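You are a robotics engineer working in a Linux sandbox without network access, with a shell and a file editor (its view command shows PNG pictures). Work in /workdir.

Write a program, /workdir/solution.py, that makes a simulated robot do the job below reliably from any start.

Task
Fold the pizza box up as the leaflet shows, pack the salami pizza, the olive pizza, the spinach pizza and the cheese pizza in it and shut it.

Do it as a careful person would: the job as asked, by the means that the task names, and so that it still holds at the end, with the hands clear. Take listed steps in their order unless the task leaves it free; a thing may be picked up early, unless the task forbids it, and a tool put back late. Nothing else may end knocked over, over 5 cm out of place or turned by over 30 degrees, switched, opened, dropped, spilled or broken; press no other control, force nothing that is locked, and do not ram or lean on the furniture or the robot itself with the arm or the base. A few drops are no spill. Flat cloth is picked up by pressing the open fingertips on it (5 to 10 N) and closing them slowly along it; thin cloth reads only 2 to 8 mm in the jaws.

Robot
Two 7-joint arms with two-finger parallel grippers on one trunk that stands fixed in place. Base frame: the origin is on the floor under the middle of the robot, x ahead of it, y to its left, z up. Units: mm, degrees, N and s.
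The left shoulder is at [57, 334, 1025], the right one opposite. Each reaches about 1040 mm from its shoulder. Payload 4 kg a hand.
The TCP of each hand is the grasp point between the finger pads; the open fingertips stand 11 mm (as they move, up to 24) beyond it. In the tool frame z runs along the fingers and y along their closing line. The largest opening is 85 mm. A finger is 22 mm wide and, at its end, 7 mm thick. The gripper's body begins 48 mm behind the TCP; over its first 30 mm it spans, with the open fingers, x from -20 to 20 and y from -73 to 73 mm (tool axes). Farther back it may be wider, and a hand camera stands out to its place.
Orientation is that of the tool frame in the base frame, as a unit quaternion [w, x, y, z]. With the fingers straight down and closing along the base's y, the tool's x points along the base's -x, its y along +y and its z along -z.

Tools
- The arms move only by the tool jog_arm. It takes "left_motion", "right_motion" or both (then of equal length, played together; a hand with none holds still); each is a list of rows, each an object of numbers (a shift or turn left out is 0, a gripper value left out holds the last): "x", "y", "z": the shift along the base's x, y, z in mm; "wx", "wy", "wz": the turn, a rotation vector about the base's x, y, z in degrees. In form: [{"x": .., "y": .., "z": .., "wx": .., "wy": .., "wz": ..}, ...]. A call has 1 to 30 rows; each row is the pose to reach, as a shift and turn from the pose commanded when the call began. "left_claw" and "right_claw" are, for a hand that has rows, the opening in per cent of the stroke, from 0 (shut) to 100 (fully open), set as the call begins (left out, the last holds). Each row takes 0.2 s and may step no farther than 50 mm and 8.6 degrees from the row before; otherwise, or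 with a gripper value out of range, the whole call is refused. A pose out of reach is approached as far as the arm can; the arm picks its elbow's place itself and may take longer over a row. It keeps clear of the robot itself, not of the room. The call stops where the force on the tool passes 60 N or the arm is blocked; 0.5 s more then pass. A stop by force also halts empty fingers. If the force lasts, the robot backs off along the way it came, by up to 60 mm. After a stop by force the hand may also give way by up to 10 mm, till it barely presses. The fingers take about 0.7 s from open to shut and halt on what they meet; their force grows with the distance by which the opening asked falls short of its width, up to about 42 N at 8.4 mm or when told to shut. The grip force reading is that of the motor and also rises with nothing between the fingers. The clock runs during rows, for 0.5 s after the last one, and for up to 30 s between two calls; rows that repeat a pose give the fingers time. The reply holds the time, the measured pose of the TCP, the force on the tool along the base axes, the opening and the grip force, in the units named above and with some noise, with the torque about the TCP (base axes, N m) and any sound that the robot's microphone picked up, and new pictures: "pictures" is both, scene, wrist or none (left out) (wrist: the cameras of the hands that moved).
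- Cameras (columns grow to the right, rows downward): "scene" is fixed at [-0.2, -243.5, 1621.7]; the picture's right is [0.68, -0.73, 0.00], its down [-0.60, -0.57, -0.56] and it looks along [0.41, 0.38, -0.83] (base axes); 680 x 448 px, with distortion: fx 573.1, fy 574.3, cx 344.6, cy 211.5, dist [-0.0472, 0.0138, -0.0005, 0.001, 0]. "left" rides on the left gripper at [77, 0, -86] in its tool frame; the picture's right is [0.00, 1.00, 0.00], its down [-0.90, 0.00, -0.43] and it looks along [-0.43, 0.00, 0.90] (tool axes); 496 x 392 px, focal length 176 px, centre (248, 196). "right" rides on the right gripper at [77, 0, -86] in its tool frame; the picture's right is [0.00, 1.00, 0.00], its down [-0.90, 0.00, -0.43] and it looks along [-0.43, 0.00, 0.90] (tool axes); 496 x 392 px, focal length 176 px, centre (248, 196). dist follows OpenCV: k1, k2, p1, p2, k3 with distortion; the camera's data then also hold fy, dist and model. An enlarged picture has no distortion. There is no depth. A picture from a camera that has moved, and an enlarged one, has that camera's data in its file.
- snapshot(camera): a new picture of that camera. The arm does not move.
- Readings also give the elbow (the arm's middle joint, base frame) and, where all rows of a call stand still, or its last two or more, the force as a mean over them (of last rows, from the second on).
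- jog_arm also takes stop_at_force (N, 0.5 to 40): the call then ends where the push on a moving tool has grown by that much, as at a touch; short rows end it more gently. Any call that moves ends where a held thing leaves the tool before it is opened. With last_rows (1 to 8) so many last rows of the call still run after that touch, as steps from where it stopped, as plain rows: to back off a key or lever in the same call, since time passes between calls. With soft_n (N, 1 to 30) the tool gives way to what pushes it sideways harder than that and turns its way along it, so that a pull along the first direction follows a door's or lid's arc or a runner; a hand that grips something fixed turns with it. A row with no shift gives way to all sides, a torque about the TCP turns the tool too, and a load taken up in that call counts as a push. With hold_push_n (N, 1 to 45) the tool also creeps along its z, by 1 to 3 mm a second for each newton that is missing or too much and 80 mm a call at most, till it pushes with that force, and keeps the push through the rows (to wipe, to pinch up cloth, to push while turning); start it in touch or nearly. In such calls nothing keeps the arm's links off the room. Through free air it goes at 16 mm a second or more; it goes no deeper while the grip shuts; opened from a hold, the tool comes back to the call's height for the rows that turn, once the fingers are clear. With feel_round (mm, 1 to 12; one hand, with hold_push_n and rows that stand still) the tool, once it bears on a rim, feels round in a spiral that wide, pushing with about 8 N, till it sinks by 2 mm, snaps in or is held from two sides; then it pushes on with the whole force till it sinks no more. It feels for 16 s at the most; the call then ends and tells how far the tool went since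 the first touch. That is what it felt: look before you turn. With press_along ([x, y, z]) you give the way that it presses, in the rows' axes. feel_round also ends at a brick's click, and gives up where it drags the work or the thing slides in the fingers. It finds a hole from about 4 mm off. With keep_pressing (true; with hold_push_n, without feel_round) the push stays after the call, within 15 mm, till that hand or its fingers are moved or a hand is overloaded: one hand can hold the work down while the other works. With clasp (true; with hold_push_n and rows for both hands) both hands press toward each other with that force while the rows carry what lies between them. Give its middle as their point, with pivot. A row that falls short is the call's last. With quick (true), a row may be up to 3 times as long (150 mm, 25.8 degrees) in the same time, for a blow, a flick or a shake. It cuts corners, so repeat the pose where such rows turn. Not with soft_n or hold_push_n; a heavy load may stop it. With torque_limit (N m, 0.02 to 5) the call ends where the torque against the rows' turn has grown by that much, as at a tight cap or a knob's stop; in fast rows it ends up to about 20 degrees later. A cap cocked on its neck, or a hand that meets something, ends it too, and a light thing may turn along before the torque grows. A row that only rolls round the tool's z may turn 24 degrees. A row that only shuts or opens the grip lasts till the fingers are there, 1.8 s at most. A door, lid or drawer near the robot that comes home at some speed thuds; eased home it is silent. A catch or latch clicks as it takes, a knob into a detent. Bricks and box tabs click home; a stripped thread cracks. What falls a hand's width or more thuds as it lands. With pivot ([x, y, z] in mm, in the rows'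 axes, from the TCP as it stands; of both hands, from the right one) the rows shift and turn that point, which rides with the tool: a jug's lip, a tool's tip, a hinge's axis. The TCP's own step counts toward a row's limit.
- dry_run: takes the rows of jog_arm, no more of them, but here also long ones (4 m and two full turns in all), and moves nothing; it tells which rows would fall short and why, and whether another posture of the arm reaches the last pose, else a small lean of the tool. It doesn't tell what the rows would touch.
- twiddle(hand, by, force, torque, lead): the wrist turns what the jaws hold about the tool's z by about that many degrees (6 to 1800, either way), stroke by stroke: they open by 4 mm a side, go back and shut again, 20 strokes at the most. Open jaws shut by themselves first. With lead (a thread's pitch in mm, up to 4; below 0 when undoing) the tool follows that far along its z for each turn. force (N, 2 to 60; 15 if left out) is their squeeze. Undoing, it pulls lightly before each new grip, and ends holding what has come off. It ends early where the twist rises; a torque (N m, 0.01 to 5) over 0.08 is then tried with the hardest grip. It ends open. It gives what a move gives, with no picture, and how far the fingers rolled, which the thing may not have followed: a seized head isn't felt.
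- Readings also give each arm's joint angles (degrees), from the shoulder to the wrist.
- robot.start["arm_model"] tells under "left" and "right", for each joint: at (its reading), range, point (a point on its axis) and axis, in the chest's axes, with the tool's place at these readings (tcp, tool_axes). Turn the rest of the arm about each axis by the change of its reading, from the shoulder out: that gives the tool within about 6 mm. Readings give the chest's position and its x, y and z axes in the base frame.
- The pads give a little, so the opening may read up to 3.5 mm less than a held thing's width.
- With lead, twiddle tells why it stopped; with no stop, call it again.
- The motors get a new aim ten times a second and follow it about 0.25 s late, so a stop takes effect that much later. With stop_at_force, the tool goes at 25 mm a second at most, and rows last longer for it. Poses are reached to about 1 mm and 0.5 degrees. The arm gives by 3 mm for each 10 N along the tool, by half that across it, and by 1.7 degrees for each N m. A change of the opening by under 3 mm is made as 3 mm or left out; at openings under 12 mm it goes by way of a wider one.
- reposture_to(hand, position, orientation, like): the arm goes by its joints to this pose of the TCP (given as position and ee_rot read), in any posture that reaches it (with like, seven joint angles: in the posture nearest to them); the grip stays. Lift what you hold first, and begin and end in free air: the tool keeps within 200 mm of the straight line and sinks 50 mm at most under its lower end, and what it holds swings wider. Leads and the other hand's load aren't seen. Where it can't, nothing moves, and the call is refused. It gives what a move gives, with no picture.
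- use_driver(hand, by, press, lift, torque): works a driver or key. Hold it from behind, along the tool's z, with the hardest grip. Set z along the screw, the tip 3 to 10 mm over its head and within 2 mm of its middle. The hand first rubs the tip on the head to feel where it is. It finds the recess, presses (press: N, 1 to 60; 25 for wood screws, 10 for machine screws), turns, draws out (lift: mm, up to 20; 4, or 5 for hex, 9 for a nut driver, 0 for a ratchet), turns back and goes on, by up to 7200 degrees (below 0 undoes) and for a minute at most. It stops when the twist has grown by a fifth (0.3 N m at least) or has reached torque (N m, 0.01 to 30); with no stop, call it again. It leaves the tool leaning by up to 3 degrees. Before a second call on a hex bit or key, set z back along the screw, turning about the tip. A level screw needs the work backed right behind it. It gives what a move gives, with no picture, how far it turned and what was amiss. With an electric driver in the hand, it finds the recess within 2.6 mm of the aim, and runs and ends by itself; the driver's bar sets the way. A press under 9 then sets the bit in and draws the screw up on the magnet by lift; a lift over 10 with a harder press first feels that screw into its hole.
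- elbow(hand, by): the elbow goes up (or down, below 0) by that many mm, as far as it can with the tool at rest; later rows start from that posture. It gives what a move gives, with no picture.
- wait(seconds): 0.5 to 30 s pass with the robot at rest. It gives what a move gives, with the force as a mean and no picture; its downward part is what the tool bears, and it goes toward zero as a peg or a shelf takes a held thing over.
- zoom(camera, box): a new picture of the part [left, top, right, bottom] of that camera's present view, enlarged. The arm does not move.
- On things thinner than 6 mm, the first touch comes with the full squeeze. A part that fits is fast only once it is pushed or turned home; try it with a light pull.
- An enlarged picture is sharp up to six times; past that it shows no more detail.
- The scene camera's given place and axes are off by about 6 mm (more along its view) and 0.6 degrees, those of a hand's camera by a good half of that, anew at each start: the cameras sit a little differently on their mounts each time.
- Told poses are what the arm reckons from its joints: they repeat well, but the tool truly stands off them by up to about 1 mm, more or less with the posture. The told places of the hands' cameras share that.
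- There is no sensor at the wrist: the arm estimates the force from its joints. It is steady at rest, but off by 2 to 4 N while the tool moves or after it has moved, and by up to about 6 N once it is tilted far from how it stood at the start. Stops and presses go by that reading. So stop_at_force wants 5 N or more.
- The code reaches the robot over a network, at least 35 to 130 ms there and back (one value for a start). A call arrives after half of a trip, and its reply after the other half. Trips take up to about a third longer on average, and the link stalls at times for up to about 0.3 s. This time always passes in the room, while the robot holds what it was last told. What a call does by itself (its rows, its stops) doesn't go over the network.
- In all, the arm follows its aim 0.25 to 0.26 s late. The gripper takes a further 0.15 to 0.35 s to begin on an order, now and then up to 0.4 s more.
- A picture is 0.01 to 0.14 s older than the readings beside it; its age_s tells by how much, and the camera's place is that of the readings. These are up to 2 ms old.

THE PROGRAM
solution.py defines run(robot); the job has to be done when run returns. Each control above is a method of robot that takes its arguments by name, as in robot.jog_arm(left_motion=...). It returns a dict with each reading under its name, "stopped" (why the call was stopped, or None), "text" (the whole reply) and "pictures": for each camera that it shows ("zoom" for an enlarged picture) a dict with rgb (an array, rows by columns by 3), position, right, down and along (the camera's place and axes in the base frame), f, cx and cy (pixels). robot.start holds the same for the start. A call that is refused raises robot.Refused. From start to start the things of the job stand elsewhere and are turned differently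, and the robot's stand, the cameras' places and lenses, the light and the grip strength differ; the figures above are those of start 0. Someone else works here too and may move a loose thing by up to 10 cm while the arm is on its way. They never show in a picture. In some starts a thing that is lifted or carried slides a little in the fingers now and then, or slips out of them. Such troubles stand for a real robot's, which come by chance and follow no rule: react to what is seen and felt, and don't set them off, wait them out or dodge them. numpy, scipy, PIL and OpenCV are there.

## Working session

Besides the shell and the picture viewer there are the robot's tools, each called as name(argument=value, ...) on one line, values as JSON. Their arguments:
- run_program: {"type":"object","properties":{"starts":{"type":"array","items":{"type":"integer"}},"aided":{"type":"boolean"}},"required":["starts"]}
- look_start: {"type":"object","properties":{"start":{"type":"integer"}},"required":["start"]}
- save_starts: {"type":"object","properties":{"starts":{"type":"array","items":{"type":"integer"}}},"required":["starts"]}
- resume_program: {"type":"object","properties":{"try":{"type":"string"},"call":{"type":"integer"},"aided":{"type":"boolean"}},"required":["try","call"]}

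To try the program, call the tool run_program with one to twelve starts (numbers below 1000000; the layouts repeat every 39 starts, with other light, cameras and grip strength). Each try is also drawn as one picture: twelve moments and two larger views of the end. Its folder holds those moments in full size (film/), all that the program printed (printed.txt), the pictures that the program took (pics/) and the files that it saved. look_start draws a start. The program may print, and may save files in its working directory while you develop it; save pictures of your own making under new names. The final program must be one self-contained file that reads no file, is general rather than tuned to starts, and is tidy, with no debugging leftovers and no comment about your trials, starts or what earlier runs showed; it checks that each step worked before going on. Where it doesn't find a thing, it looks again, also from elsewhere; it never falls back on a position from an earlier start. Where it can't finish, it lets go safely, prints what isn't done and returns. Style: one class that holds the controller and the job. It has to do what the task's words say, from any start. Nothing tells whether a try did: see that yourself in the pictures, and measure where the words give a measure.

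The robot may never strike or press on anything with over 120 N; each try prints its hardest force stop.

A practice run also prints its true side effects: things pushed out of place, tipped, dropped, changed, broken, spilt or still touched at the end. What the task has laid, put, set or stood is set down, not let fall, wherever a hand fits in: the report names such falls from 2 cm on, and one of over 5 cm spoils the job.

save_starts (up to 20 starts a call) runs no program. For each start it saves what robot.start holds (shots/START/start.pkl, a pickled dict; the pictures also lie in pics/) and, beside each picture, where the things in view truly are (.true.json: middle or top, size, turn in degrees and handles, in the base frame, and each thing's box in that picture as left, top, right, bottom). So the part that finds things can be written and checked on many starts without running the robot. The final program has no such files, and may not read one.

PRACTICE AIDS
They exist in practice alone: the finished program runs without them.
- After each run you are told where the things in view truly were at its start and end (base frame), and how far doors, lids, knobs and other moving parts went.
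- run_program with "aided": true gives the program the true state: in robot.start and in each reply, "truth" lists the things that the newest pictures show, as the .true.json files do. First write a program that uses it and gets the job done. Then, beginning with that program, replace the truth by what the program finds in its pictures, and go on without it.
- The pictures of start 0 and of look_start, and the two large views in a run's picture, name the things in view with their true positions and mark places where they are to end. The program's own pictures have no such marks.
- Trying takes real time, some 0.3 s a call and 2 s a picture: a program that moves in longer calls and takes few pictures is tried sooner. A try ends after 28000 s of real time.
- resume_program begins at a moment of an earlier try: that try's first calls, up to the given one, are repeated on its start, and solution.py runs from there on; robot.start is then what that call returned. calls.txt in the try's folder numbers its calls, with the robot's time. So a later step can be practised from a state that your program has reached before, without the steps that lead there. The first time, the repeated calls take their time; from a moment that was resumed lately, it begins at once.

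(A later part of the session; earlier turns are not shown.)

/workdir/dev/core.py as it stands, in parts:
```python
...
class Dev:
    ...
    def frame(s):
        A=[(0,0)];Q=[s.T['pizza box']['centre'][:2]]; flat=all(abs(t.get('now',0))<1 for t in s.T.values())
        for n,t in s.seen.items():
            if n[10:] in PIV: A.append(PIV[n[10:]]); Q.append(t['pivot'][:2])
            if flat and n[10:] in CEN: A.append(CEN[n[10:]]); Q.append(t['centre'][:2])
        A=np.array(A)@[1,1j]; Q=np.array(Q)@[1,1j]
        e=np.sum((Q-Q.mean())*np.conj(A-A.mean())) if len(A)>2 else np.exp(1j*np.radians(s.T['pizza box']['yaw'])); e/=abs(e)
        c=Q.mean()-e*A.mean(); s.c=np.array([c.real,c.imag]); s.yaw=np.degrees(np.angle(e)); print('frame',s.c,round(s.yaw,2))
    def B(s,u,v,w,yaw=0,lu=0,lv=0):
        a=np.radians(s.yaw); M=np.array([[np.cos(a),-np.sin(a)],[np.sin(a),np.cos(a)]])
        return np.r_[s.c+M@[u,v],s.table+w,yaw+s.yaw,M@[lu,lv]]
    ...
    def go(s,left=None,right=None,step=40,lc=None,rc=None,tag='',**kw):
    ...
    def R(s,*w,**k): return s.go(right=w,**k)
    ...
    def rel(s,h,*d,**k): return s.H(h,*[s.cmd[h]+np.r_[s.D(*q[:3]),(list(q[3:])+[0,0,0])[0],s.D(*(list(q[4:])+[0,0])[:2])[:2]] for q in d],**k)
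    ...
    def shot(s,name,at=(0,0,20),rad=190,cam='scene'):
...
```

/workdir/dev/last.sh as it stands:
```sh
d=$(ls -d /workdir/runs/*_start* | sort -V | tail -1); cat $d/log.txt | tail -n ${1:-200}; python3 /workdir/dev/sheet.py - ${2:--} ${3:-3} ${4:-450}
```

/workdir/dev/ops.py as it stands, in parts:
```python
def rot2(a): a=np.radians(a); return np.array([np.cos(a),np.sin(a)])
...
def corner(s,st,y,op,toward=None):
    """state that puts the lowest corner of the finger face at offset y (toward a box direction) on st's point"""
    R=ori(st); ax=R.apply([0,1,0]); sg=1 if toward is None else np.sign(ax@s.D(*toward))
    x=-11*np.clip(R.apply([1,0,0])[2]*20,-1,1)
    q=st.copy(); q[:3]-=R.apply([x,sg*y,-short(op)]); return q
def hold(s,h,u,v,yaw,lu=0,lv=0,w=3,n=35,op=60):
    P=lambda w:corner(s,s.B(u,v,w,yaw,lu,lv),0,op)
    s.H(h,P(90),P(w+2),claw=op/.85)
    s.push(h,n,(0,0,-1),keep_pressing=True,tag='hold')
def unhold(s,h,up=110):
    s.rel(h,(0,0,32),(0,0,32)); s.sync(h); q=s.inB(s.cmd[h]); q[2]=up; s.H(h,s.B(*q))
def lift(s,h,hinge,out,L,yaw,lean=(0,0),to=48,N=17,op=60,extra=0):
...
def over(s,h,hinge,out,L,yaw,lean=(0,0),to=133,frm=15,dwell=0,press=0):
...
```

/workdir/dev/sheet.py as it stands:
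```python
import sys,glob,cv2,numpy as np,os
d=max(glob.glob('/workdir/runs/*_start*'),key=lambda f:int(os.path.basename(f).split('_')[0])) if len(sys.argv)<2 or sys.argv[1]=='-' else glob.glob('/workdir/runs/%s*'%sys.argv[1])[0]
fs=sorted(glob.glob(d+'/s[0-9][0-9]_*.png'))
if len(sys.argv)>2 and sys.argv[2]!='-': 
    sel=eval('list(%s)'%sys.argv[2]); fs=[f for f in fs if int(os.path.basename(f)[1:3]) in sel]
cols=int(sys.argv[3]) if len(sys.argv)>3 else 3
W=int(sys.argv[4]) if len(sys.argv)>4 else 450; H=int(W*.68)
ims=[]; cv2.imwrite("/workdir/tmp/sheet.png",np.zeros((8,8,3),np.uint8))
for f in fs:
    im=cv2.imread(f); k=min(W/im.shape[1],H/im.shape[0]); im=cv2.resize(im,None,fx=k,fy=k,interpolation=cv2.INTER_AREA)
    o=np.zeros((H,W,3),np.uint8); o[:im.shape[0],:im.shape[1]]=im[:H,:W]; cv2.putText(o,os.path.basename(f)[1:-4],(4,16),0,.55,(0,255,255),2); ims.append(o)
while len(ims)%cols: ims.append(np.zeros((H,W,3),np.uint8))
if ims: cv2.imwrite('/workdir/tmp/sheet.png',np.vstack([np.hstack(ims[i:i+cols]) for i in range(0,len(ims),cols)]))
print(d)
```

resume_program(try="020_start18", call=48, aided=true)

```text
start 18: the program ran to its end; ended at 156 s after 28 calls; force stops 0; side effects: pizza box is still touched; picture: runs/022_start18/film.png
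truly, at the start (base frame, mm): pizza box middle [409.0, 117.0, 741.0], turned 10.0 degrees; salami pizza middle [366.0, -270.0, 760.0], turned -94.0 degrees; pizza box inside top [408.0, 119.0, 743.0], turned 10.0 degrees; olive pizza middle [367.0, -186.0, 760.0], turned -92.0 degrees; spinach pizza middle [480.0, -272.0, 760.0], turned -90.0 degrees; cheese pizza middle [481.0, -188.0, 760.0], turned -88.0 degrees; pizza box front wall middle [430.0, -2.0, 741.0], turned to -0.0 degrees (shut 90.0, open 0.0); pizza box wall top middle [435.0, -29.0, 741.0], turned to -0.0 degrees (shut 90.0, open 0.0); pizza box right front ear middle [544.0, 17.0, 741.0], turned to -0.0 degrees (shut 90.0, open 0.0); serving board middle [423.0, -229.0, 745.0], turned -91.0 degrees; pizza box right side middle [523.0, 138.0, 741.0], turned to 0.0 degrees (shut 90.0, open 0.0); pizza box inner wall middle [440.0, -55.0, 741.0], turned to 0.0 degrees (shut 90.0, open 0.0); green shaker lid middle [670.0, -200.0, 820.0], turned -90.0 degrees; pizza box left front ear middle [317.0, -24.0, 741.0], turned to -0.0 degrees (shut 90.0, open 0.0); pizza box left side middle [295.0, 96.0, 741.0], turned to 0.0 degrees (shut 90.0, open 0.0); leaflet middle [717.0, 64.0, 873.0], turned -86.0 degrees
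truly, at the end (base frame, mm): pizza box middle [415.0, 120.0, 741.0], turned 11.0 degrees; salami pizza middle [366.0, -270.0, 760.0], turned -94.0 degrees; pizza box inside top [415.0, 122.0, 743.0], turned 11.0 degrees; spinach pizza middle [480.0, -272.0, 760.0], turned -90.0 degrees; cheese pizza middle [481.0, -188.0, 760.0], turned -88.0 degrees; pizza box front wall middle [439.0, 2.0, 742.0], turned to 0.0 degrees (shut 90.0, open 0.0); pizza box left front ear middle [362.0, 8.0, 774.0], turned to 77.4 degrees (shut 90.0, open 0.0); pizza box right front ear middle [510.0, 38.0, 776.0], turned to 77.7 degrees (shut 90.0, open 0.0); pizza box wall top middle [444.0, -25.0, 742.0], turned to 5.9 degrees (shut 90.0, open 0.0); pizza box back wall middle [392.0, 239.0, 741.0], turned to 0.0 degrees (shut 90.0, open 0.0); pizza box left side middle [317.0, 101.0, 764.0], turned to 68.7 degrees (shut 90.0, open 0.0); pizza box right side middle [516.0, 140.0, 763.0], turned to 62.8 degrees (shut 90.0, open 0.0); pizza box left back ear middle [322.0, 203.0, 773.0], turned to 77.0 degrees (shut 90.0, open 0.0); pizza box right back ear middle [473.0, 234.0, 775.0], turned to 75.6 degrees (shut 90.0, open 0.0); pizza box inner wall middle [449.0, -51.0, 748.0], turned to 7.3 degrees (shut 90.0, open 0.0); pizza box lid middle [369.0, 352.0, 741.0], turned to -0.0 degrees (shut 90.0, open 0.0)
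truly, parts that move: pizza box front wall turns from 90 (shut) to 0 (open) degrees: -0 at the start, -0 to 4.4 on the way, 0 at the end; pizza box wall top turns from 90 (shut) to 0 (open) degrees: -0 at the start, -0 to 15 on the way, 5.9 at the end; pizza box right front ear turns from 90 (shut) to 0 (open) degrees: -0 at the start, -0 to 77.7 on the way, 77.7 at the end; pizza box right side turns from 90 (shut) to 0 (open) degrees: 0 at the start, 0 to 62.8 on the way, 62.8 at the end; pizza box inner wall turns from 90 (shut) to 0 (open) degrees: 0 at the start, 0 to 16.1 on the way, 7.3 at the end; pizza box left front ear turns from 90 (shut) to 0 (open) degrees: -0 at the start, -0 to 77.4 on the way, 77.4 at the end; pizza box left side turns from 90 (shut) to 0 (open) degrees: 0 at the start, 0 to 68.7 on the way, 68.7 at the end; pizza box back wall turns from 90 (shut) to 0 (open) degrees: 0 at the start, 0 to 0 on the way, 0 at the end
```

```bash
cd /workdir; sh dev/last.sh 200 - 2 600
```

```text
      T: box [415.0, 120.0, 741.0] yaw 11.0 tilt 0 Lside=68.7 Rside=62.8 Lback_ear=77.1 Rback_ear=75.6 Lfront_ear=77.4 Rfront_ear=77.7
frame [415. 120.] 11.31
#1 125s  R [  -0.1 -200.2  149.7 -109.5    0.5   -0.1] F[-1.2  1.3 -0.1] o0.0 
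#2 129s  R [   0.  -199.4  149.8    0.1    0.1    0.3] F[-0.1  0.5 -1.7] o0.0 
#3 131s  R [   0.2 -172.5   75.8    0.1    0.2    4. ] F[ 0.3  1.1 -1. ] o60.0 
#4 132s  R [   0.9 -172.6    0.3    0.1    0.1    4. ] F[-1.2  2.6 -1.8] o60.0 
#5 134s table R [   0.2 -172.2   -3.    -0.1    0.2    4. ] F[-1.   3.5 -0.2] o60.0 stopped in row 8 (right hand): touch
#6 136s edge R [   1.3 -166.7   -4.    -0.2    0.1    3. ] F[ -1.6 -12.    1.3] o61.6 
#7 142s lift R [   0.1 -117.2   70.8    0.3    0.2    4.2] F[-1.7  2.9 -4.2] o60.0 
      T: front_wall=0.2 wall_top=5.3 inner_wall=6.6
#8 142s off False d0=-0.0 R [  -0.  -168.6   70.9    0.3    0.2    4.4] F[-2.8  2.2 -1.8] o60.0 
frame [415.  120.2] 11.34
#9 144s  R [  -0.2 -245.2   58.6   -0.2   -0.1    0. ] F[-0.9  2.2  1.1] o42.0 
#10 145s  R [   0.8 -236.7    1.4   -0.2   -0.1    0. ] F[-1.1  1.7 -1.2] o42.0 
#11 146s a-98 R [   0.2 -225.3    3.6   -0.3   -0.1   -0.3] F[-1.1 -1.3 -1.9] o42.0 
      T: inner_wall=7.5 wall_top=6.3 front_wall=-0.0
#12 147s a-85 R [   0.4 -212.7   24.2   -0.2   -0.1   -0.3] F[ 0.1 -1.2 -3.7] o42.4 
      T: inner_wall=16.1 wall_top=15.0 front_wall=4.4
#13 148s a-65 R [   0.2 -190.5   40.8   -0.2   -0.1   -0.2] F[-1.   0.2 -2.1] o42.4 
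      T: inner_wall=7.3 wall_top=5.9 front_wall=0.0
#14 149s a-40 R [   0.4 -165.4   44.5   -0.2   -0.1   -0.1] F[-1.1  2.2 -1.3] o42.0 
#15 149s a-20 R [   0.8 -144.8   39.6   -0.2   -0.1   -0.1] F[-1.1  1.8 -0.8] o42.0 
#16 150s a-7 R [   0.  -131.8   34.5   -0.2   -0.1   -0.1] F[-1.7  0.6 -1.8] o42.0 
#17 shot 1 up
#18 151s rise R [  -0.  -133.7   77.8   -0.2   -0.1    0. ] F[-1.5  3.6 -0.5] o42.0 
#19 152s b15 R [   0.4 -118.6   80.2   -0.3   -0.2   -0.1] F[-0.5  2.6  0.4] o42.0 
#20 153s b30 R [   0.  -108.1   76.7   -0.2   -0.1   -0.1] F[-1.5  2.3 -1.6] o42.0 
#21 154s b45 R [  -0.1 -100.1   72.3   -0.2   -0.1   -0.1] F[-2.1  1.6 -2.2] o42.0 
#22 154s b60 R [  0.2 -93.   65.5  -0.2  -0.1  -0.1] F[-0.5  2.4  0.3] o42.0 
#23 155s b75 R [  0.6 -87.5  58.3  -0.2  -0.1  -0.1] F[-2.3  0.3 -1.2] o42.0 
      T: Lback_ear=77.0
#24 156s b90 R [  0.2 -84.7  49.1  -0.2  -0.1  -0.1] F[-1.6  2.1 -1. ] o42.0 
#25 shot 2 roll
#26 shot 3 roll
#27 shot 4 roll
/workdir/runs/022_start18
```

```bash
cd /workdir && cat > dev/e1.py <<'EOF'
def run(robot):
    s=Dev(robot,(270,-270))
    s.frame(); B=s.B
    s.R(B(0,-200,150,0))
    hg=lift(s,'right',(0,-148),(0,-1),49,0,to=68,N=15)
    s.frame()
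    op=42
    P=lambda x,z:corner(s,B(0,-96.6+x,1.5+max(z,1),0),op/2+7,op,(0,1))
    s.R(P(-120,50),P(-120,50),rc=op/.85)
    s.R(P(-112,1.5))
    def C(t1,b,r=40):
        c,n=rot2(t1+b); p=48.1*rot2(t1)*[-1,1]+3.3*rot2(t1+b/2)*[-1,1]*2
        if t1+b<=90: return P(p[0]-46*c-1.5*n-5,p[1]+46*n-15)
        k=np.interp(t1+b,[120,135],[1,0]); return P(p[0]-(r-3)*c-1.5*n-6*k,p[1]+(r-3)*n-1.5*c-8*k)
    for t1,b in ((0,20),(2,35),(5,50),(10,65),(20,70),(35,72),(50,75),(65,75),(80,75),(88,85)):
        s.R(C(t1,b),tag='a%d %d'%(t1,b))
    s.shot('roll'); s.shot('roll',cam='right'); s.shot('roll',cam='left')
EOF
cat dev/core.py dev/ops.py dev/e1.py > solution.py
```

```text
(no output)
```

resume_program(try="020_start18", call=48, aided=true)

```text
start 18: the program ran to its end; ended at 151 s after 24 calls; force stops 0; side effects: pizza box is still touched; pizza box inner is still touched; picture: runs/023_start18/film.png
truly, at the start (base frame, mm): pizza box middle [409.0, 117.0, 741.0], turned 10.0 degrees; salami pizza middle [366.0, -270.0, 760.0], turned -94.0 degrees; pizza box inside top [408.0, 119.0, 743.0], turned 10.0 degrees; olive pizza middle [367.0, -186.0, 760.0], turned -92.0 degrees; spinach pizza middle [480.0, -272.0, 760.0], turned -90.0 degrees; cheese pizza middle [481.0, -188.0, 760.0], turned -88.0 degrees; pizza box front wall middle [430.0, -2.0, 741.0], turned to -0.0 degrees (shut 90.0, open 0.0); pizza box wall top middle [435.0, -29.0, 741.0], turned to -0.0 degrees (shut 90.0, open 0.0); pizza box right front ear middle [544.0, 17.0, 741.0], turned to -0.0 degrees (shut 90.0, open 0.0); serving board middle [423.0, -229.0, 745.0], turned -91.0 degrees; pizza box right side middle [523.0, 138.0, 741.0], turned to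 0.0 degrees (shut 90.0, open 0.0); pizza box inner wall middle [440.0, -55.0, 741.0], turned to 0.0 degrees (shut 90.0, open 0.0); green shaker lid middle [670.0, -200.0, 820.0], turned -90.0 degrees; pizza box left front ear middle [317.0, -24.0, 741.0], turned to -0.0 degrees (shut 90.0, open 0.0); pizza box left side middle [295.0, 96.0, 741.0], turned to 0.0 degrees (shut 90.0, open 0.0); leaflet middle [717.0, 64.0, 873.0], turned -86.0 degrees
truly, at the end (base frame, mm): pizza box middle [415.0, 121.0, 741.0], turned 11.0 degrees; salami pizza middle [366.0, -270.0, 760.0], turned -94.0 degrees; pizza box inside top [415.0, 123.0, 743.0], turned 11.0 degrees; olive pizza middle [367.0, -186.0, 760.0], turned -92.0 degrees; spinach pizza middle [480.0, -272.0, 760.0], turned -90.0 degrees; cheese pizza middle [481.0, -188.0, 760.0], turned -88.0 degrees; pizza box inner wall middle [431.0, 43.0, 805.0], turned to 64.2 degrees (shut 90.0, open 0.0); pizza box wall top middle [435.0, 21.0, 793.0], turned to 10.7 degrees (shut 90.0, open 0.0); pizza box front wall middle [435.0, 24.0, 766.0], turned to 83.5 degrees (shut 90.0, open 0.0); pizza box left front ear middle [361.0, 18.0, 774.0], turned to 95.6 degrees (shut 90.0, open 0.0); pizza box right front ear middle [507.0, 50.0, 776.0], turned to 101.2 degrees (shut 90.0, open 0.0); pizza box back wall middle [391.0, 239.0, 741.0], turned to 0.0 degrees (shut 90.0, open 0.0); pizza box left side middle [317.0, 101.0, 764.0], turned to 69.2 degrees (shut 90.0, open 0.0); pizza box right side middle [515.0, 141.0, 763.0], turned to 63.9 degrees (shut 90.0, open 0.0); pizza box left back ear middle [322.0, 203.0, 773.0], turned to 77.1 degrees (shut 90.0, open 0.0); pizza box right back ear middle [473.0, 234.0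, 775.0], turned to 75.6 degrees (shut 90.0, open 0.0)
truly, parts that move: pizza box front wall turns from 90 (shut) to 0 (open) degrees: -0 at the start, -0 to 84.4 on the way, 83.5 at the end; pizza box wall top turns from 90 (shut) to 0 (open) degrees: -0 at the start, -0 to 13.4 on the way, 10.7 at the end; pizza box right front ear turns from 90 (shut) to 0 (open) degrees: -0 at the start, -0 to 102.2 on the way, 101.2 at the end; pizza box right side turns from 90 (shut) to 0 (open) degrees: 0 at the start, 0 to 63.9 on the way, 63.9 at the end; pizza box inner wall turns from 90 (shut) to 0 (open) degrees: 0 at the start, 0 to 73.2 on the way, 64.2 at the end; pizza box left front ear turns from 90 (shut) to 0 (open) degrees: -0 at the start, -0 to 96.7 on the way, 95.6 at the end; pizza box left side turns from 90 (shut) to 0 (open) degrees: 0 at the start, 0 to 69.2 on the way, 69.2 at the end; pizza box back wall turns from 90 (shut) to 0 (open) degrees: 0 at the start, 0 to 0 on the way, 0 at the end
```

```bash
cd /workdir; sh dev/last.sh 200 - 2 600
```

```text
      T: box [415.0, 120.0, 741.0] yaw 11.0 tilt 0 Lside=68.7 Rside=62.8 Lback_ear=77.1 Rback_ear=75.6 Lfront_ear=77.4 Rfront_ear=77.7
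frame [415. 120.] 11.31
#1 125s  R [  -0.1 -200.2  149.7 -109.5    0.5   -0.1] F[-1.2  1.3 -0.1] o0.0 
#2 129s  R [  -0.2 -199.9  149.2    0.4    0.2    0.4] F[-0.2  0.5 -1.4] o0.0 
#3 130s  R [   0.2 -171.9   75.6    0.2    0.2    4.2] F[-1.6  0.5 -2. ] o60.0 
#4 132s  R [   1.2 -172.6    0.1    0.2    0.1    4.1] F[-2.7  2.  -1.9] o60.0 
#5 134s table R [  -0.  -172.3   -3.     0.2    0.1    4.1] F[ 0.7  4.1 -1.7] o60.0 stopped in row 8 (right hand): touch
#6 136s edge R [   1.4 -166.1   -4.    -0.2   -0.1    2.8] F[ -2.1 -14.5  -1.9] o61.9 
      T: box [415.0, 121.0, 741.0] yaw 11.0 tilt 0
#7 140s lift R [   1.2 -124.4   43.2    0.1    0.2    3.9] F[-0.3  0.3  1.3] o60.4 
      T: inner_wall=73.2 wall_top=13.4
#8 141s off False d0=-0.6 R [   0.6 -170.9   42.5    0.3    0.2    4.2] F[-1.7  1.8 -1.4] o60.0 
      T: inner_wall=34.8 wall_top=2.0 front_wall=0.4
frame [415. 121.] 11.31
#9 142s  R [  -0.7 -245.4   48.8    0.1    0.     0.1] F[ 0.6  4.  -2.8] o42.0 
#10 143s  R [  -0.6 -237.3   -0.2    0.1   -0.1    0. ] F[-1.6  2.8 -1.9] o42.0 
#11 144s a0 20 R [   0.  -228.2    0.9   -0.1    0.     0. ] F[-1.7  3.1  0.2] o42.0 
#12 144s a2 35 R [  -0.2 -222.4   15.9   -0.1    0.1   -0. ] F[-1.3 -0.7 -0.6] o41.5 
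      T: inner_wall=36.1 wall_top=2.7 front_wall=2.1
#13 145s a5 50 R [  -0.  -211.5   29.    -0.1   -0.1    0. ] F[-1.9 -0.2 -0.6] o41.5 
      T: inner_wall=47.7 wall_top=5.8 front_wall=5.2
#14 146s a10 65 R [  -0.1 -196.    41.2   -0.1    0.     0. ] F[-1.   1.1  1. ] o41.5 
      T: inner_wall=58.7 wall_top=8.9 front_wall=10.9
#15 147s a20 70 R [  -0.4 -181.2   51.7   -0.1   -0.1   -0.1] F[-2.  -1.1 -3.2] o41.5 
      T: inner_wall=63.2 wall_top=10.9 front_wall=20.2
#16 148s a35 72 R [  -0.2 -163.7   60.7   -0.1   -0.    -0.1] F[-1.7 -2.2 -1.1] o41.5 
      T: inner_wall=66.3 wall_top=11.6 front_wall=31.8
#17 148s a50 75 R [  -0.2 -140.5   68.7   -0.1   -0.    -0.1] F[-1.  -1.5 -0.6] o42.0 
      T: inner_wall=65.7 wall_top=11.5 front_wall=49.3
#18 149s a65 75 R [  -0.7 -117.    74.1   -0.1   -0.    -0.1] F[-0.8  1.5  0. ] o42.0 
      T: inner_wall=62.2 wall_top=10.9 front_wall=65.5 Lfront_ear=78.9 Rfront_ear=78.9
#19 150s a80 75 R [ -0.5 -97.4  70.2  -0.1   0.    0. ] F[-3.  -0.7  1.3] o42.4 
      T: inner_wall=62.6 wall_top=10.7 front_wall=78.5 Lfront_ear=87.3 Rfront_ear=92.1 Rside=62.9
#20 151s a88 85 R [ -0.1 -82.4  62.5   0.1   0.2   0.4] F[-1.7  3.7  6.1] o43.6 
      T: inner_wall=63.5 front_wall=84.4 Lfront_ear=96.7 Rfront_ear=102.2 Lside=69.2 Rside=63.9
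#21 shot 1 roll
      T: inner_wall=63.9 front_wall=83.8 Lfront_ear=95.9 Rfront_ear=101.5
#22 shot 2 roll
      T: inner_wall=64.0 front_wall=83.7 Lfront_ear=95.8 Rfront_ear=101.4
#23 shot 3 roll
      T: inner_wall=64.1 front_wall=83.6 Lfront_ear=95.6 Rfront_ear=101.2
/workdir/runs/023_start18
```

View /workdir/tmp/sheet.png

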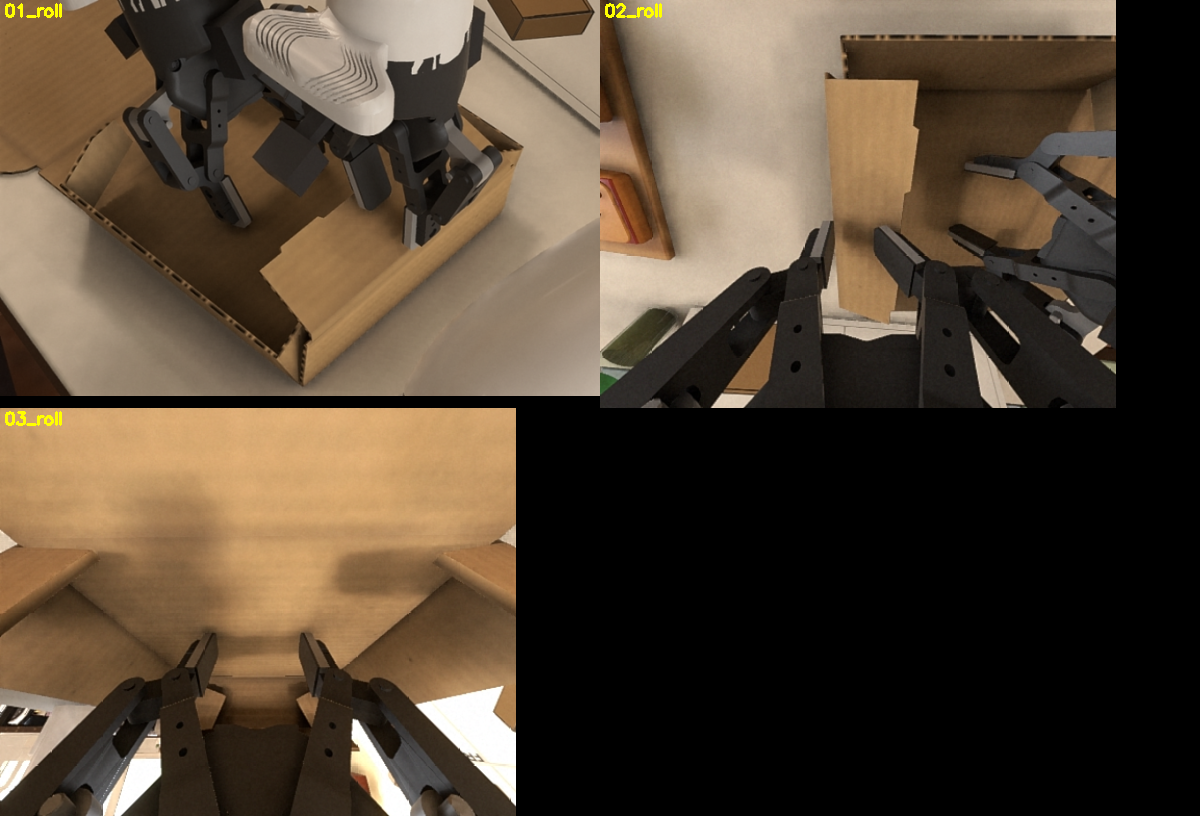

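```bash
cd /workdir
tail -12 runs/023_start18/calls.txt | tr '\n' ';'; cat > dev/e1.py <<'EOF'
def run(robot):
    s=Dev(robot,(270,0))
    s.frame(); B=s.B
    op=42
    P=lambda x,z,l,op=42:corner(s,B(0,-96.6+x,1.5+z,0,0,l),op/2,op,(0,1))
    for x,z,l in ((-8,72,10),(10,70,18),(22,66,22),(29,60,25),(32,54,25),(33,46,20),(33,38,12),(32,30,6),(31,24,2)):
        s.R(P(x,z,l),tag='a%d %d'%(x,z))
        if z in (54,24): s.shot('roll',cam='right')
    for o,c in ((30,9),(19,6),(0,3.3)):
        q=B(0,-96.6+c,22,0); s.R(q,q,q,rc=o/.85,tag='close')
    s.shot('roll'); s.shot('roll',cam='right')
    s.R(q,q,q,rc=40); s.rel('right',(0,0,80)); s.shot('end'); s.shot('end',cam='right')
EOF
cat dev/core.py dev/ops.py dev/e1.py > solution.py
```

```text
61 144.5 s jog_arm;62 145.3 s jog_arm;63 146.1 s jog_arm;64 146.9 s jog_arm;65 147.7 s jog_arm;66 148.4 s jog_arm;67 149.2 s jog_arm;68 150.0 s jog_arm;69 150.8 s jog_arm;70 150.9 s zoom;71 151.0 s snapshot;72 151.1 s snapshot;
```

resume_program(try="023_start18", call=66, aided=true)

```text
start 18: the program ran to its end; ended at 169 s after 21 calls; force stops 0; side effects: pizza box is still touched; picture: runs/024_start18/film.png
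truly, at the start (base frame, mm): pizza box middle [409.0, 117.0, 741.0], turned 10.0 degrees; salami pizza middle [366.0, -270.0, 760.0], turned -94.0 degrees; pizza box inside top [408.0, 119.0, 743.0], turned 10.0 degrees; olive pizza middle [367.0, -186.0, 760.0], turned -92.0 degrees; spinach pizza middle [480.0, -272.0, 760.0], turned -90.0 degrees; cheese pizza middle [481.0, -188.0, 760.0], turned -88.0 degrees; pizza box front wall middle [430.0, -2.0, 741.0], turned to -0.0 degrees (shut 90.0, open 0.0); pizza box wall top middle [435.0, -29.0, 741.0], turned to -0.0 degrees (shut 90.0, open 0.0); pizza box right front ear middle [544.0, 17.0, 741.0], turned to -0.0 degrees (shut 90.0, open 0.0); serving board middle [423.0, -229.0, 745.0], turned -91.0 degrees; pizza box right side middle [523.0, 138.0, 741.0], turned to 0.0 degrees (shut 90.0, open 0.0); pizza box inner wall middle [440.0, -55.0, 741.0], turned to 0.0 degrees (shut 90.0, open 0.0); green shaker lid middle [670.0, -200.0, 820.0], turned -90.0 degrees; pizza box left front ear middle [317.0, -24.0, 741.0], turned to -0.0 degrees (shut 90.0, open 0.0); pizza box left side middle [295.0, 96.0, 741.0], turned to 0.0 degrees (shut 90.0, open 0.0); leaflet middle [717.0, 64.0, 873.0], turned -86.0 degrees
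truly, at the end (base frame, mm): pizza box middle [415.0, 121.0, 741.0], turned 11.0 degrees; salami pizza middle [366.0, -270.0, 760.0], turned -94.0 degrees; pizza box inside top [415.0, 122.0, 743.0], turned 11.0 degrees; olive pizza middle [367.0, -186.0, 760.0], turned -92.0 degrees; spinach pizza middle [480.0, -272.0, 760.0], turned -90.0 degrees; cheese pizza middle [481.0, -188.0, 760.0], turned -88.0 degrees; pizza box inner wall middle [440.0, -2.0, 809.0], turned to 44.5 degrees (shut 90.0, open 0.0); pizza box wall top middle [440.0, -5.0, 783.0], turned to 2.9 degrees (shut 90.0, open 0.0); pizza box back wall middle [392.0, 239.0, 742.0], turned to 0.0 degrees (shut 90.0, open 0.0); pizza box left side middle [319.0, 102.0, 765.0], turned to 74.2 degrees (shut 90.0, open 0.0); pizza box front wall middle [437.0, 12.0, 761.0], turned to 52.5 degrees (shut 90.0, open 0.0); pizza box right side middle [514.0, 141.0, 764.0], turned to 67.1 degrees (shut 90.0, open 0.0); pizza box left back ear middle [325.0, 204.0, 772.0], turned to 77.0 degrees (shut 90.0, open 0.0); pizza box right back ear middle [471.0, 234.0, 774.0], turned to 75.6 degrees (shut 90.0, open 0.0); pizza box left front ear middle [366.0, 9.0, 772.0], turned to 77.5 degrees (shut 90.0, open 0.0); pizza box right front ear middle [508.0, 38.0, 775.0], turned to 77.8 degrees (shut 90.0, open 0.0)
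truly, parts that move: pizza box front wall turns from 90 (shut) to 0 (open) degrees: -0 at the start, -0 to 97.6 on the way, 52.5 at the end; pizza box wall top turns from 90 (shut) to 0 (open) degrees: -0 at the start, -0 to 13.4 on the way, 2.9 at the end; pizza box right front ear turns from 90 (shut) to 0 (open) degrees: -0 at the start, -0 to 123.9 on the way, 77.8 at the end; pizza box right side turns from 90 (shut) to 0 (open) degrees: 0 at the start, 0 to 70.4 on the way, 67.1 at the end; pizza box inner wall turns from 90 (shut) to 0 (open) degrees: 0 at the start, 0 to 78.3 on the way, 44.5 at the end; pizza box left front ear turns from 90 (shut) to 0 (open) degrees: -0 at the start, -0 to 117.1 on the way, 77.5 at the end; pizza box left side turns from 90 (shut) to 0 (open) degrees: 0 at the start, 0 to 74.2 on the way, 74.2 at the end; pizza box back wall turns from 90 (shut) to 0 (open) degrees: 0 at the start, 0 to 0 on the way, 0 at the end
```

```bash
cd /workdir; sh dev/last.sh 200 - 3 450
```

```text
      T: box [415.0, 121.0, 741.0] yaw 11.0 tilt 0 inner_wall=65.7 wall_top=11.5 front_wall=49.3 Lfront_ear=77.4 Lside=68.7 Rfront_ear=77.7 Rside=62.8 Lback_ear=77.1 Rback_ear=75.6
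      T: inner_wall=65.6
frame [415. 121.] 11.31
#1 150s a-8 72 R [   0.3 -124.9   67.8   -0.     0.1   10. ] F[ 1.4 -1.  -0.8] o42.0 
      T: inner_wall=61.4 wall_top=10.6 front_wall=60.1
#2 150s a10 70 R [   0.5 -106.1   62.9    0.1   -0.1   18.2] F[0.5 2.8 0.3] o42.4 
      T: inner_wall=64.0 front_wall=71.7 Lfront_ear=81.8 Rfront_ear=85.4 Rside=62.9
#3 151s a22 66 R [  0.2 -93.3  58.7   0.   -0.1  22. ] F[1.1 2.5 1.4] o42.4 
      T: inner_wall=62.3 front_wall=83.7 Lfront_ear=95.1 Rfront_ear=100.3 Lside=68.8 Rside=63.3
#4 152s a29 60 R [  0.4 -84.4  52.6  -0.    0.1  25.4] F[0.6 2.5 3.3] o42.4 
      T: wall_top=10.0 inner_wall=60.7 front_wall=94.2 Lfront_ear=110.5 Rfront_ear=116.2 Lside=70.9 Rside=66.0
#5 153s a32 54 R [  0.2 -81.2  50.1  -0.1   0.1  25.8] F[0.3 1.5 9.5] o42.8 
      T: wall_top=10.2 front_wall=97.3 Lfront_ear=115.6 Rfront_ear=121.7 Lside=72.3 Rside=67.8
#6 shot 1 roll
      T: wall_top=10.3 Lfront_ear=115.7 Lside=72.4
#7 154s a33 46 R [  0.5 -78.1  50.5   0.1   0.3  21.8] F[-1.   1.1 20. ] o43.9 
      T: wall_top=12.6 inner_wall=59.8 front_wall=97.6 Lfront_ear=117.1 Rfront_ear=123.4 Lside=72.9 Rside=68.6
#8 156s a33 38 R [  0.6 -73.   50.3   0.3   0.3  14.1] F[-2.2  8.  28. ] o44.9 
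      T: inner_wall=65.9 wall_top=10.6 front_wall=96.5 Lfront_ear=117.0 Rfront_ear=123.9 Lside=73.5 Rside=69.7 Lback_ear=77.0
#9 156s a32 30 R [  1.6 -80.9  36.8  -0.    0.1   6.4] F[-0.2  4.9 11.4] o45.6 
      T: inner_wall=68.8 wall_top=10.0 front_wall=91.5 Rfront_ear=115.0 Lfront_ear=109.3 Lside=72.7 Rside=69.8
#10 158s a31 24 R [  1.  -84.3  27.5  -0.1   0.    2.5] F[-1.1  2.2  2.6] o47.2 stopped in row 1 (right hand): the held thing left the tool; the commanded pose is now the measured one
      T: wall_top=9.8 inner_wall=62.5 front_wall=91.7 Lfront_ear=102.7 Rfront_ear=109.0 Lside=73.2 Rside=69.1
#11 shot 2 roll
#12 159s close R [  1.5 -86.8  27.4   0.1   0.2  -0.1] F[-2.6  0.  15.4] o42.4 
      T: wall_top=4.9 inner_wall=72.7 front_wall=88.9 Lfront_ear=98.9 Rfront_ear=106.1 Lside=73.6 Rside=69.6
#13 160s close R [  1.4 -88.2  27.6   0.1   0.3   0.2] F[-1.8  3.4 14. ] o42.0 
      T: wall_top=4.8 inner_wall=74.2 front_wall=87.4 Lfront_ear=96.9 Rfront_ear=104.5 Rside=69.7
#14 162s close R [  1.3 -90.4  27.3   0.1   0.3   0.3] F[-3.5  4.3 12.6] o42.0 
      T: inner_wall=75.9 front_wall=84.9 Lfront_ear=93.7 Rfront_ear=101.6 Lside=73.7
#15 shot 3 roll
      T: inner_wall=76.0 front_wall=84.8 Lfront_ear=93.6 Rfront_ear=101.4
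#16 shot 4 roll
      T: inner_wall=76.1 front_wall=84.6 Lfront_ear=93.4 Rfront_ear=101.3
#17 168s  R [  1.5 -91.   27.5  -0.1   0.1   0.3] F[-4.   3.5  0.9] o41.2 
      T: wall_top=4.7 inner_wall=78.3 front_wall=83.6 Lfront_ear=92.5 Rfront_ear=101.1 Lside=74.2 Rside=70.4
#18 169s  R [ -0.2 -93.5  98.4   0.1   0.    0.1] F[-1.8  2.1  0.5] o34.4 stopped in row 2 (right hand): the held thing left the tool; the commanded pose is now the measured one
      T: inner_wall=44.6 wall_top=2.9 front_wall=53.4 Rside=67.1 Lfront_ear=78.1 Rfront_ear=78.1
#19 shot 5 end
      T: inner_wall=44.5 front_wall=52.6 Lfront_ear=77.7 Rfront_ear=77.9
#20 shot 6 end
      T: front_wall=52.5 Lfront_ear=77.6 Rfront_ear=77.8
/workdir/runs/024_start18
```

View /workdir/tmp/sheet.png

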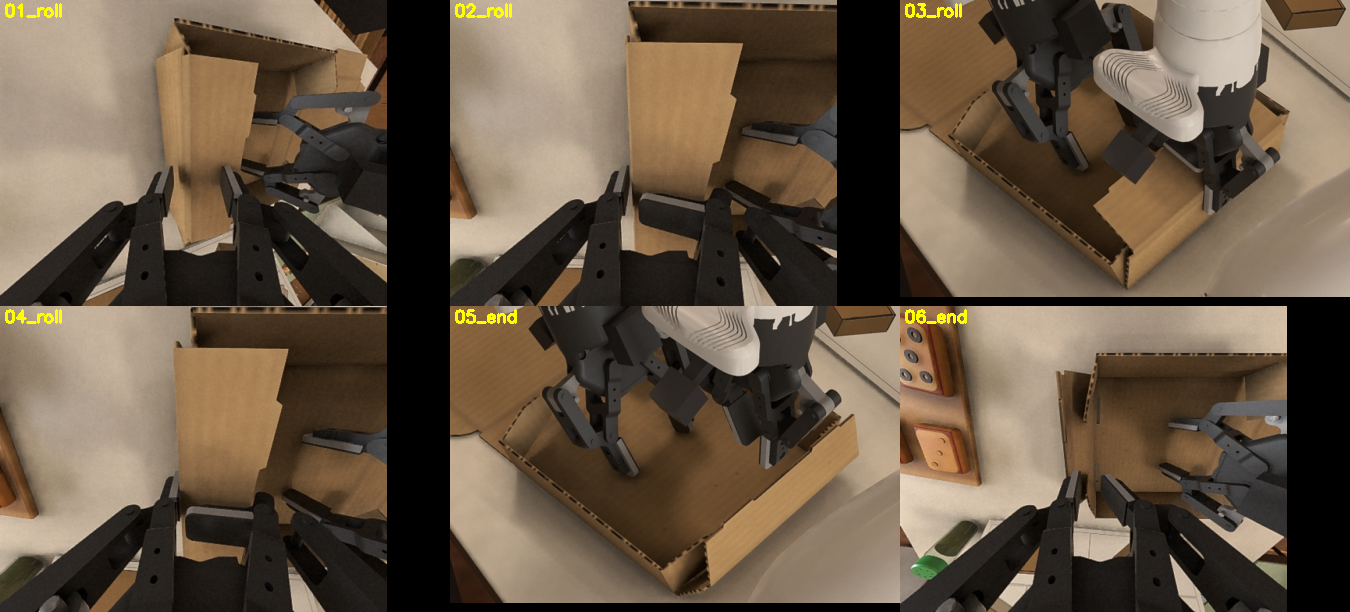

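```bash
cd /workdir
cat > dev/e1.py <<'EOF'
def run(robot):
    s=Dev(robot); s.frame(); B=s.B
    s.go(left=[B(0,50,150,270,0,-30)],right=[B(-120,-60,120,-270,0,15)],lc=25,rc=70)
    hold(s,'left',8,25,270,0,-30,op=20,n=42)
    hg=lift(s,'right',(-91.5,-35),(-1,0),48.1,-270,(0,15))
    over(s,'right',hg,(-1,0),48.1,-270,(0,15),to=150)
    over(s,'right',hg,(-1,0),48.1,-270,(0,15),to=150,press=15)
    over(s,'right',hg,(-1,0),48.1,-270,(0,15),to=150,press=15,dwell=8)
    over(s,'right',hg,(-1,0),48.1,-270,(0,15),to=150,press=15,dwell=25)
    unhold(s,'left'); s.frame()
    s.go(left=[B(120,60,120,270,0,-15)],right=[B(0,-50,120,-270,0,30)],lc=70,rc=25)
    hold(s,'right',-8,-25,-270,0,30,op=20,n=42)
    hg=lift(s,'left',(91.5,35),(1,0),48.1,270,(0,-15))
    over(s,'left',hg,(1,0),48.1,270,(0,-15),to=150,press=15,dwell=8)
    s.frame()
    s.shot('side2')
EOF
cat dev/core.py dev/ops.py dev/e1.py > solution.py
```

```text
(no output)
```

run_program(starts=[18], aided=true)

```text
start 18: the program ran to its end; ended at 126 s after 44 calls; force stops 0; side effects: pizza box is still touched; picture: runs/025_start18/film.png
truly, at the start (base frame, mm): pizza box middle [409.0, 117.0, 741.0], turned 10.0 degrees; salami pizza middle [366.0, -270.0, 760.0], turned -94.0 degrees; pizza box inside top [408.0, 119.0, 743.0], turned 10.0 degrees; olive pizza middle [367.0, -186.0, 760.0], turned -92.0 degrees; spinach pizza middle [480.0, -272.0, 760.0], turned -90.0 degrees; cheese pizza middle [481.0, -188.0, 760.0], turned -88.0 degrees; pizza box front wall middle [430.0, -2.0, 741.0], turned to -0.0 degrees (shut 90.0, open 0.0); pizza box wall top middle [435.0, -29.0, 741.0], turned to -0.0 degrees (shut 90.0, open 0.0); pizza box right front ear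 middle [544.0, 17.0, 741.0], turned to -0.0 degrees (shut 90.0, open 0.0); serving board middle [423.0, -229.0, 745.0], turned -91.0 degrees; pizza box right side middle [523.0, 138.0, 741.0], turned to 0.0 degrees (shut 90.0, open 0.0); pizza box inner wall middle [440.0, -55.0, 741.0], turned to 0.0 degrees (shut 90.0, open 0.0); green shaker lid middle [670.0, -200.0, 820.0], turned -90.0 degrees; pizza box left front ear middle [317.0, -24.0, 741.0], turned to -0.0 degrees (shut 90.0, open 0.0); pizza box left side middle [295.0, 96.0, 741.0], turned to 0.0 degrees (shut 90.0, open 0.0); leaflet middle [717.0, 64.0, 873.0], turned -86.0 degrees
truly, at the end (base frame, mm): pizza box middle [416.0, 120.0, 741.0], turned 11.0 degrees; salami pizza middle [366.0, -270.0, 760.0], turned -94.0 degrees; pizza box inside top [415.0, 122.0, 743.0], turned 11.0 degrees; olive pizza middle [367.0, -186.0, 760.0], turned -92.0 degrees; spinach pizza middle [480.0, -272.0, 760.0], turned -90.0 degrees; cheese pizza middle [481.0, -188.0, 760.0], turned -88.0 degrees; pizza box right side middle [507.0, 138.0, 766.0], turned to 86.9 degrees (shut 90.0, open 0.0); pizza box left side middle [329.0, 103.0, 766.0], turned to 96.2 degrees (shut 90.0, open 0.0); pizza box front wall middle [439.0, 1.0, 742.0], turned to 0.0 degrees (shut 90.0, open 0.0); pizza box right back ear middle [489.0, 256.0, 765.0], turned to -11.6 degrees (shut 90.0, open 0.0); pizza box wall top middle [444.0, -25.0, 742.0], turned to -0.0 degrees (shut 90.0, open 0.0); pizza box left front ear middle [330.0, -13.0, 768.0], turned to -44.7 degrees (shut 90.0, open 0.0); pizza box right front ear middle [536.0, 19.0, 765.0], turned to -11.6 degrees (shut 90.0, open 0.0); pizza box back wall middle [392.0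, 238.0, 741.0], turned to 0.0 degrees (shut 90.0, open 0.0); pizza box inner wall middle [450.0, -52.0, 742.0], turned to -0.0 degrees (shut 90.0, open 0.0); pizza box left back ear middle [288.0, 209.0, 767.0], turned to -44.7 degrees (shut 90.0, open 0.0)
truly, parts that move: pizza box front wall turns from 90 (shut) to 0 (open) degrees: -0 at the start, -0 to -0 on the way, 0 at the end; pizza box wall top turns from 90 (shut) to 0 (open) degrees: -0 at the start, -0 to -0 on the way, -0 at the end; pizza box right front ear turns from 90 (shut) to 0 (open) degrees: -0 at the start, -27.9 to -0 on the way, -11.6 at the end; pizza box right side turns from 90 (shut) to 0 (open) degrees: 0 at the start, 0 to 146.6 on the way, 86.9 at the end; pizza box inner wall turns from 90 (shut) to 0 (open) degrees: 0 at the start, 0 to 0 on the way, -0 at the end; pizza box left front ear turns from 90 (shut) to 0 (open) degrees: -0 at the start, -77.9 to -0 on the way, -44.7 at the end; pizza box left side turns from 90 (shut) to 0 (open) degrees: 0 at the start, 0 to 160.6 on the way, 96.2 at the end; pizza box back wall turns from 90 (shut) to 0 (open) degrees: -0 at the start, -0 to -0 on the way, 0 at the end
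```

```bash
cd /workdir; sh dev/last.sh 200 - 3 450
```

```text
      T: box [409.0, 117.0, 741.0] yaw 10.0 tilt 0
frame [408.9 117. ] 10.22
#1 5s  L [ 15.   -0.7 180.7 151.8  -0.  -17.6] F[ 2.2 -0.9 -0.7] o21.1 R [ -75.8 -181.4  163.7 -173.7   -0.     9.2] F[-0.7  2.9 -0.3] o59.2 
#2 9s  L [ -0.4  49.7 150.7 270.4  -0.  -29.9] F[ 2.2 -0.6 -0.6] o21.1 R [-120.   -59.8  119.9 -269.7    0.1   15.1] F[-0.1  4.  -0.3] o59.2 
#3 10s  L [  8.2  16.3   9.7 270.    0.  -30. ] F[ 1.7 -0.1 -0.7] o21.1 
#4 12s hold L [  8.9  15.1   7.8 269.8   0.2 -30.7] F[-1.5  6.6 42.8] o21.1 
#5 13s  R [-117.1  -22.6   79.5 -270.1    4.    15.1] F[1.8 3.2 0.3] o59.2 
#6 14s  R [-115.8  -23.2    3.4 -270.1    4.1   15. ] F[-1.7  3.3 -2.5] o59.2 
#7 16s table R [-115.7  -22.8    0.2 -270.1    4.1   15. ] F[ 0.6  2.6 -1.6] o59.2 stopped in row 7 (right hand): touch
#8 19s edge R [-102.3  -24.6   -1.1 -269.7    2.6   14.6] F[-11.4   2.8   1.5] o60.8 
      T: box [414.0, 118.0, 741.0] yaw 11.0 tilt 0 Rback_ear=0.1 Lback_ear=0.1
#9 23s lift R [ -83.6  -24.1   35.7 -269.7    2.7   14.6] F[-10.9   0.4   1.3] o60.8 
      T: box [415.0, 118.0, 741.0] yaw 11.0 tilt 0 Lside=50.2
#10 24s off True d0=-7.1 R [-109.   -23.6   36.3 -270.1    4.1   15. ] F[ 0.6  4.  -1.2] o59.2 
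      T: Lside=21.8
#11 25s  R [-155.1  -34.1   44.3 -269.9    0.    15.2] F[2.2 1.2 0.7] o0.0 
#12 29s over R [ -65.6  -34.2   24.5 -269.7   -0.6   15.1] F[-8.9  0.7  2.9] o0.0 
      T: Lside=139.5 Lfront_ear=-9.2 Lback_ear=-9.2
#13 31s off R [-126.7  -34.2   73.9 -269.9    0.    15.2] F[-2.3  3.6 -1.2] o0.0 
      T: Lside=70.4 Lfront_ear=-0.3 Lback_ear=-0.3
#14 32s  R [-154.3  -34.5   43.7 -269.9    0.    15.2] F[1.8 1.9 0.7] o0.0 
#15 36s over R [ -63.4  -34.7   23.8 -269.9   -0.6   15. ] F[-9.2  0.6  5.4] o0.0 
      T: Lside=141.5 Lfront_ear=-13.5 Lback_ear=-13.5
#16 38s press R [ -61.1  -34.6   20.6 -269.9   -0.2   15. ] F[-8.3 -0.2 14.3] o0.0 
      T: Lside=147.7 Lfront_ear=-30.4 Lback_ear=-30.4
#17 40s off R [-122.8  -34.7   68.3 -269.9    0.2   15.2] F[ 2.9  1.7 -2.7] o0.0 
      T: Lside=80.7 Lfront_ear=-11.3 Lback_ear=-11.2
#18 41s  R [-151.2  -35.2   38.3 -269.9    0.    15.2] F[ 1.2  1.6 -0.1] o0.0 
#19 44s over R [ -65.8  -34.4   18.6 -269.7   -1.2   14.9] F[-15.8   0.6   9.4] o0.0 
      T: Lside=145.8 Lfront_ear=-26.0 Lback_ear=-26.0
#20 46s press R [ -64.5  -34.    16.9 -269.7   -1.1   14.8] F[-15.3   0.1  13. ] o0.0 
      T: Lside=150.3 Lfront_ear=-41.2 Lback_ear=-41.1
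      T: box [416.0, 118.0, 741.0] yaw 11.0 tilt 0 Lside=157.6 Lfront_ear=-68.4 Lback_ear=-68.4
#22 56s off R [-116.8  -35.6   70.5 -270.2    1.3   15.3] F[ 2.3  5.4 -2.6] o0.0 
      T: Lside=93.8 Lfront_ear=-37.3 Lback_ear=-37.3
#23 58s  R [-145.1  -35.8   39.8 -270.2    1.2   15.2] F[-0.   2.7 -2.4] o0.0 
      T: Lside=93.7
#24 61s over R [ -54.3  -35.5   19.3 -270.1    0.5   15.1] F[-5.3  3.1  4.1] o0.0 
      T: Lside=155.3 Lfront_ear=-60.6 Lback_ear=-60.6
#25 63s press R [ -52.1  -35.5   16.4 -270.2    1.    15.2] F[-8.9 -0.4 14.9] o0.0 
      T: Lside=160.5 Lfront_ear=-77.2 Lback_ear=-77.2
      T: box [417.0, 118.0, 741.0] yaw 11.0 tilt 0 Lside=160.6 Lfront_ear=-77.9 Lback_ear=-77.9
#27 90s off R [-123.6  -35.7   67.6 -270.2    0.5   15.2] F[ 1.   0.9 -0.8] o0.0 
      T: Lside=96.2 Lfront_ear=-44.8 Lback_ear=-44.8
#28 91s  L [  8.2  15.1  19.9 269.9   0.  -29.9] F[ 2.  -0.1 -1. ] o19.2 stopped in row 2 (left hand): the held thing left the tool; the commanded pose is now the measured one
      T: box [415.0, 119.0, 742.0] yaw 11.0 tilt 0
#29 92s  L [  7.9  15.7 110.7 269.9   0.  -29.9] F[ 1.8 -0.6 -1.3] o19.2 
frame [414.8 118.8] 11.01
#30 94s  L [119.2  60.3 120.1 270.   -0.1 -15.1] F[ 0.7  0.3 -0.5] o59.2 R [   2.4  -50.   112.5 -270.3    0.6   30. ] F[ 2.6  4.7 -1.5] o20.8 
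#31 96s  R [  -6.4  -14.9    7.9 -270.     0.2   30.2] F[0.3 4.  6.9] o17.6 
      T: box [416.0, 119.0, 741.0] yaw 11.0 tilt 0
#32 98s hold R [  -5.6  -14.7    7.2 -269.7   -0.1   30.6] F[-6.8 -5.1 42.9] o20.8 
#33 99s  L [115.1  22.6  79.5 270.2  -3.7 -15.2] F[ 2.3 -0.  -0.4] o59.2 
#34 100s  L [115.3  23.4   3.9 270.1  -4.  -15.1] F[ 0.7 -1.1 -0.5] o59.2 
#35 102s table L [115.7  22.6  -0.  270.2  -3.4 -15. ] F[ 1.4 -1.3  0.1] o59.2 stopped in row 9 (left hand): touch
#36 105s edge L [109.1  23.9   2.2 270.   -2.7 -14.8] F[16.5 -0.4 -0.4] o60.8 
      T: Rside=3.6
#37 108s lift L [ 88.9  24.1  38.4 270.   -2.8 -15. ] F[9.8 0.4 2.8] o60.4 
      T: box [416.0, 120.0, 741.0] yaw 11.0 tilt 0 Rside=53.1
#38 109s off True d0=-0.3 L [116.   23.5  34.5 269.9  -4.1 -14.9] F[ 0.6 -1.  -1.5] o59.2 
      T: Rside=23.0
#39 110s  L [159.5  35.4  45.6 270.   -0.1 -15.1] F[ 0.9 -0.3 -1. ] o0.0 
#40 114s over L [ 70.3  35.4  28.1 270.4   1.  -15.2] F[8.9 1.5 4.6] o0.0 
      T: Rside=138.7 Rback_ear=-7.7 Rfront_ear=-7.7 Lfront_ear=-44.7
#41 116s press L [ 67.8  35.4  24.3 270.2   0.7 -15.2] F[ 4.   2.  13.7] o0.0 
      T: Rside=144.3 Rback_ear=-21.4 Rfront_ear=-21.4 Lback_ear=-44.7
      T: Rside=146.6 Rback_ear=-27.9 Rfront_ear=-27.9
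#43 126s off L [127.3  34.4  67.1 270.   -0.5 -14.8] F[ 0.4  0.6 -0.9] o0.0 
      T: Rside=86.9 Rback_ear=-11.6 Rfront_ear=-11.6
frame [415.8 120. ] 11.16
#44 shot 1 side2
/workdir/runs/025_start18
```

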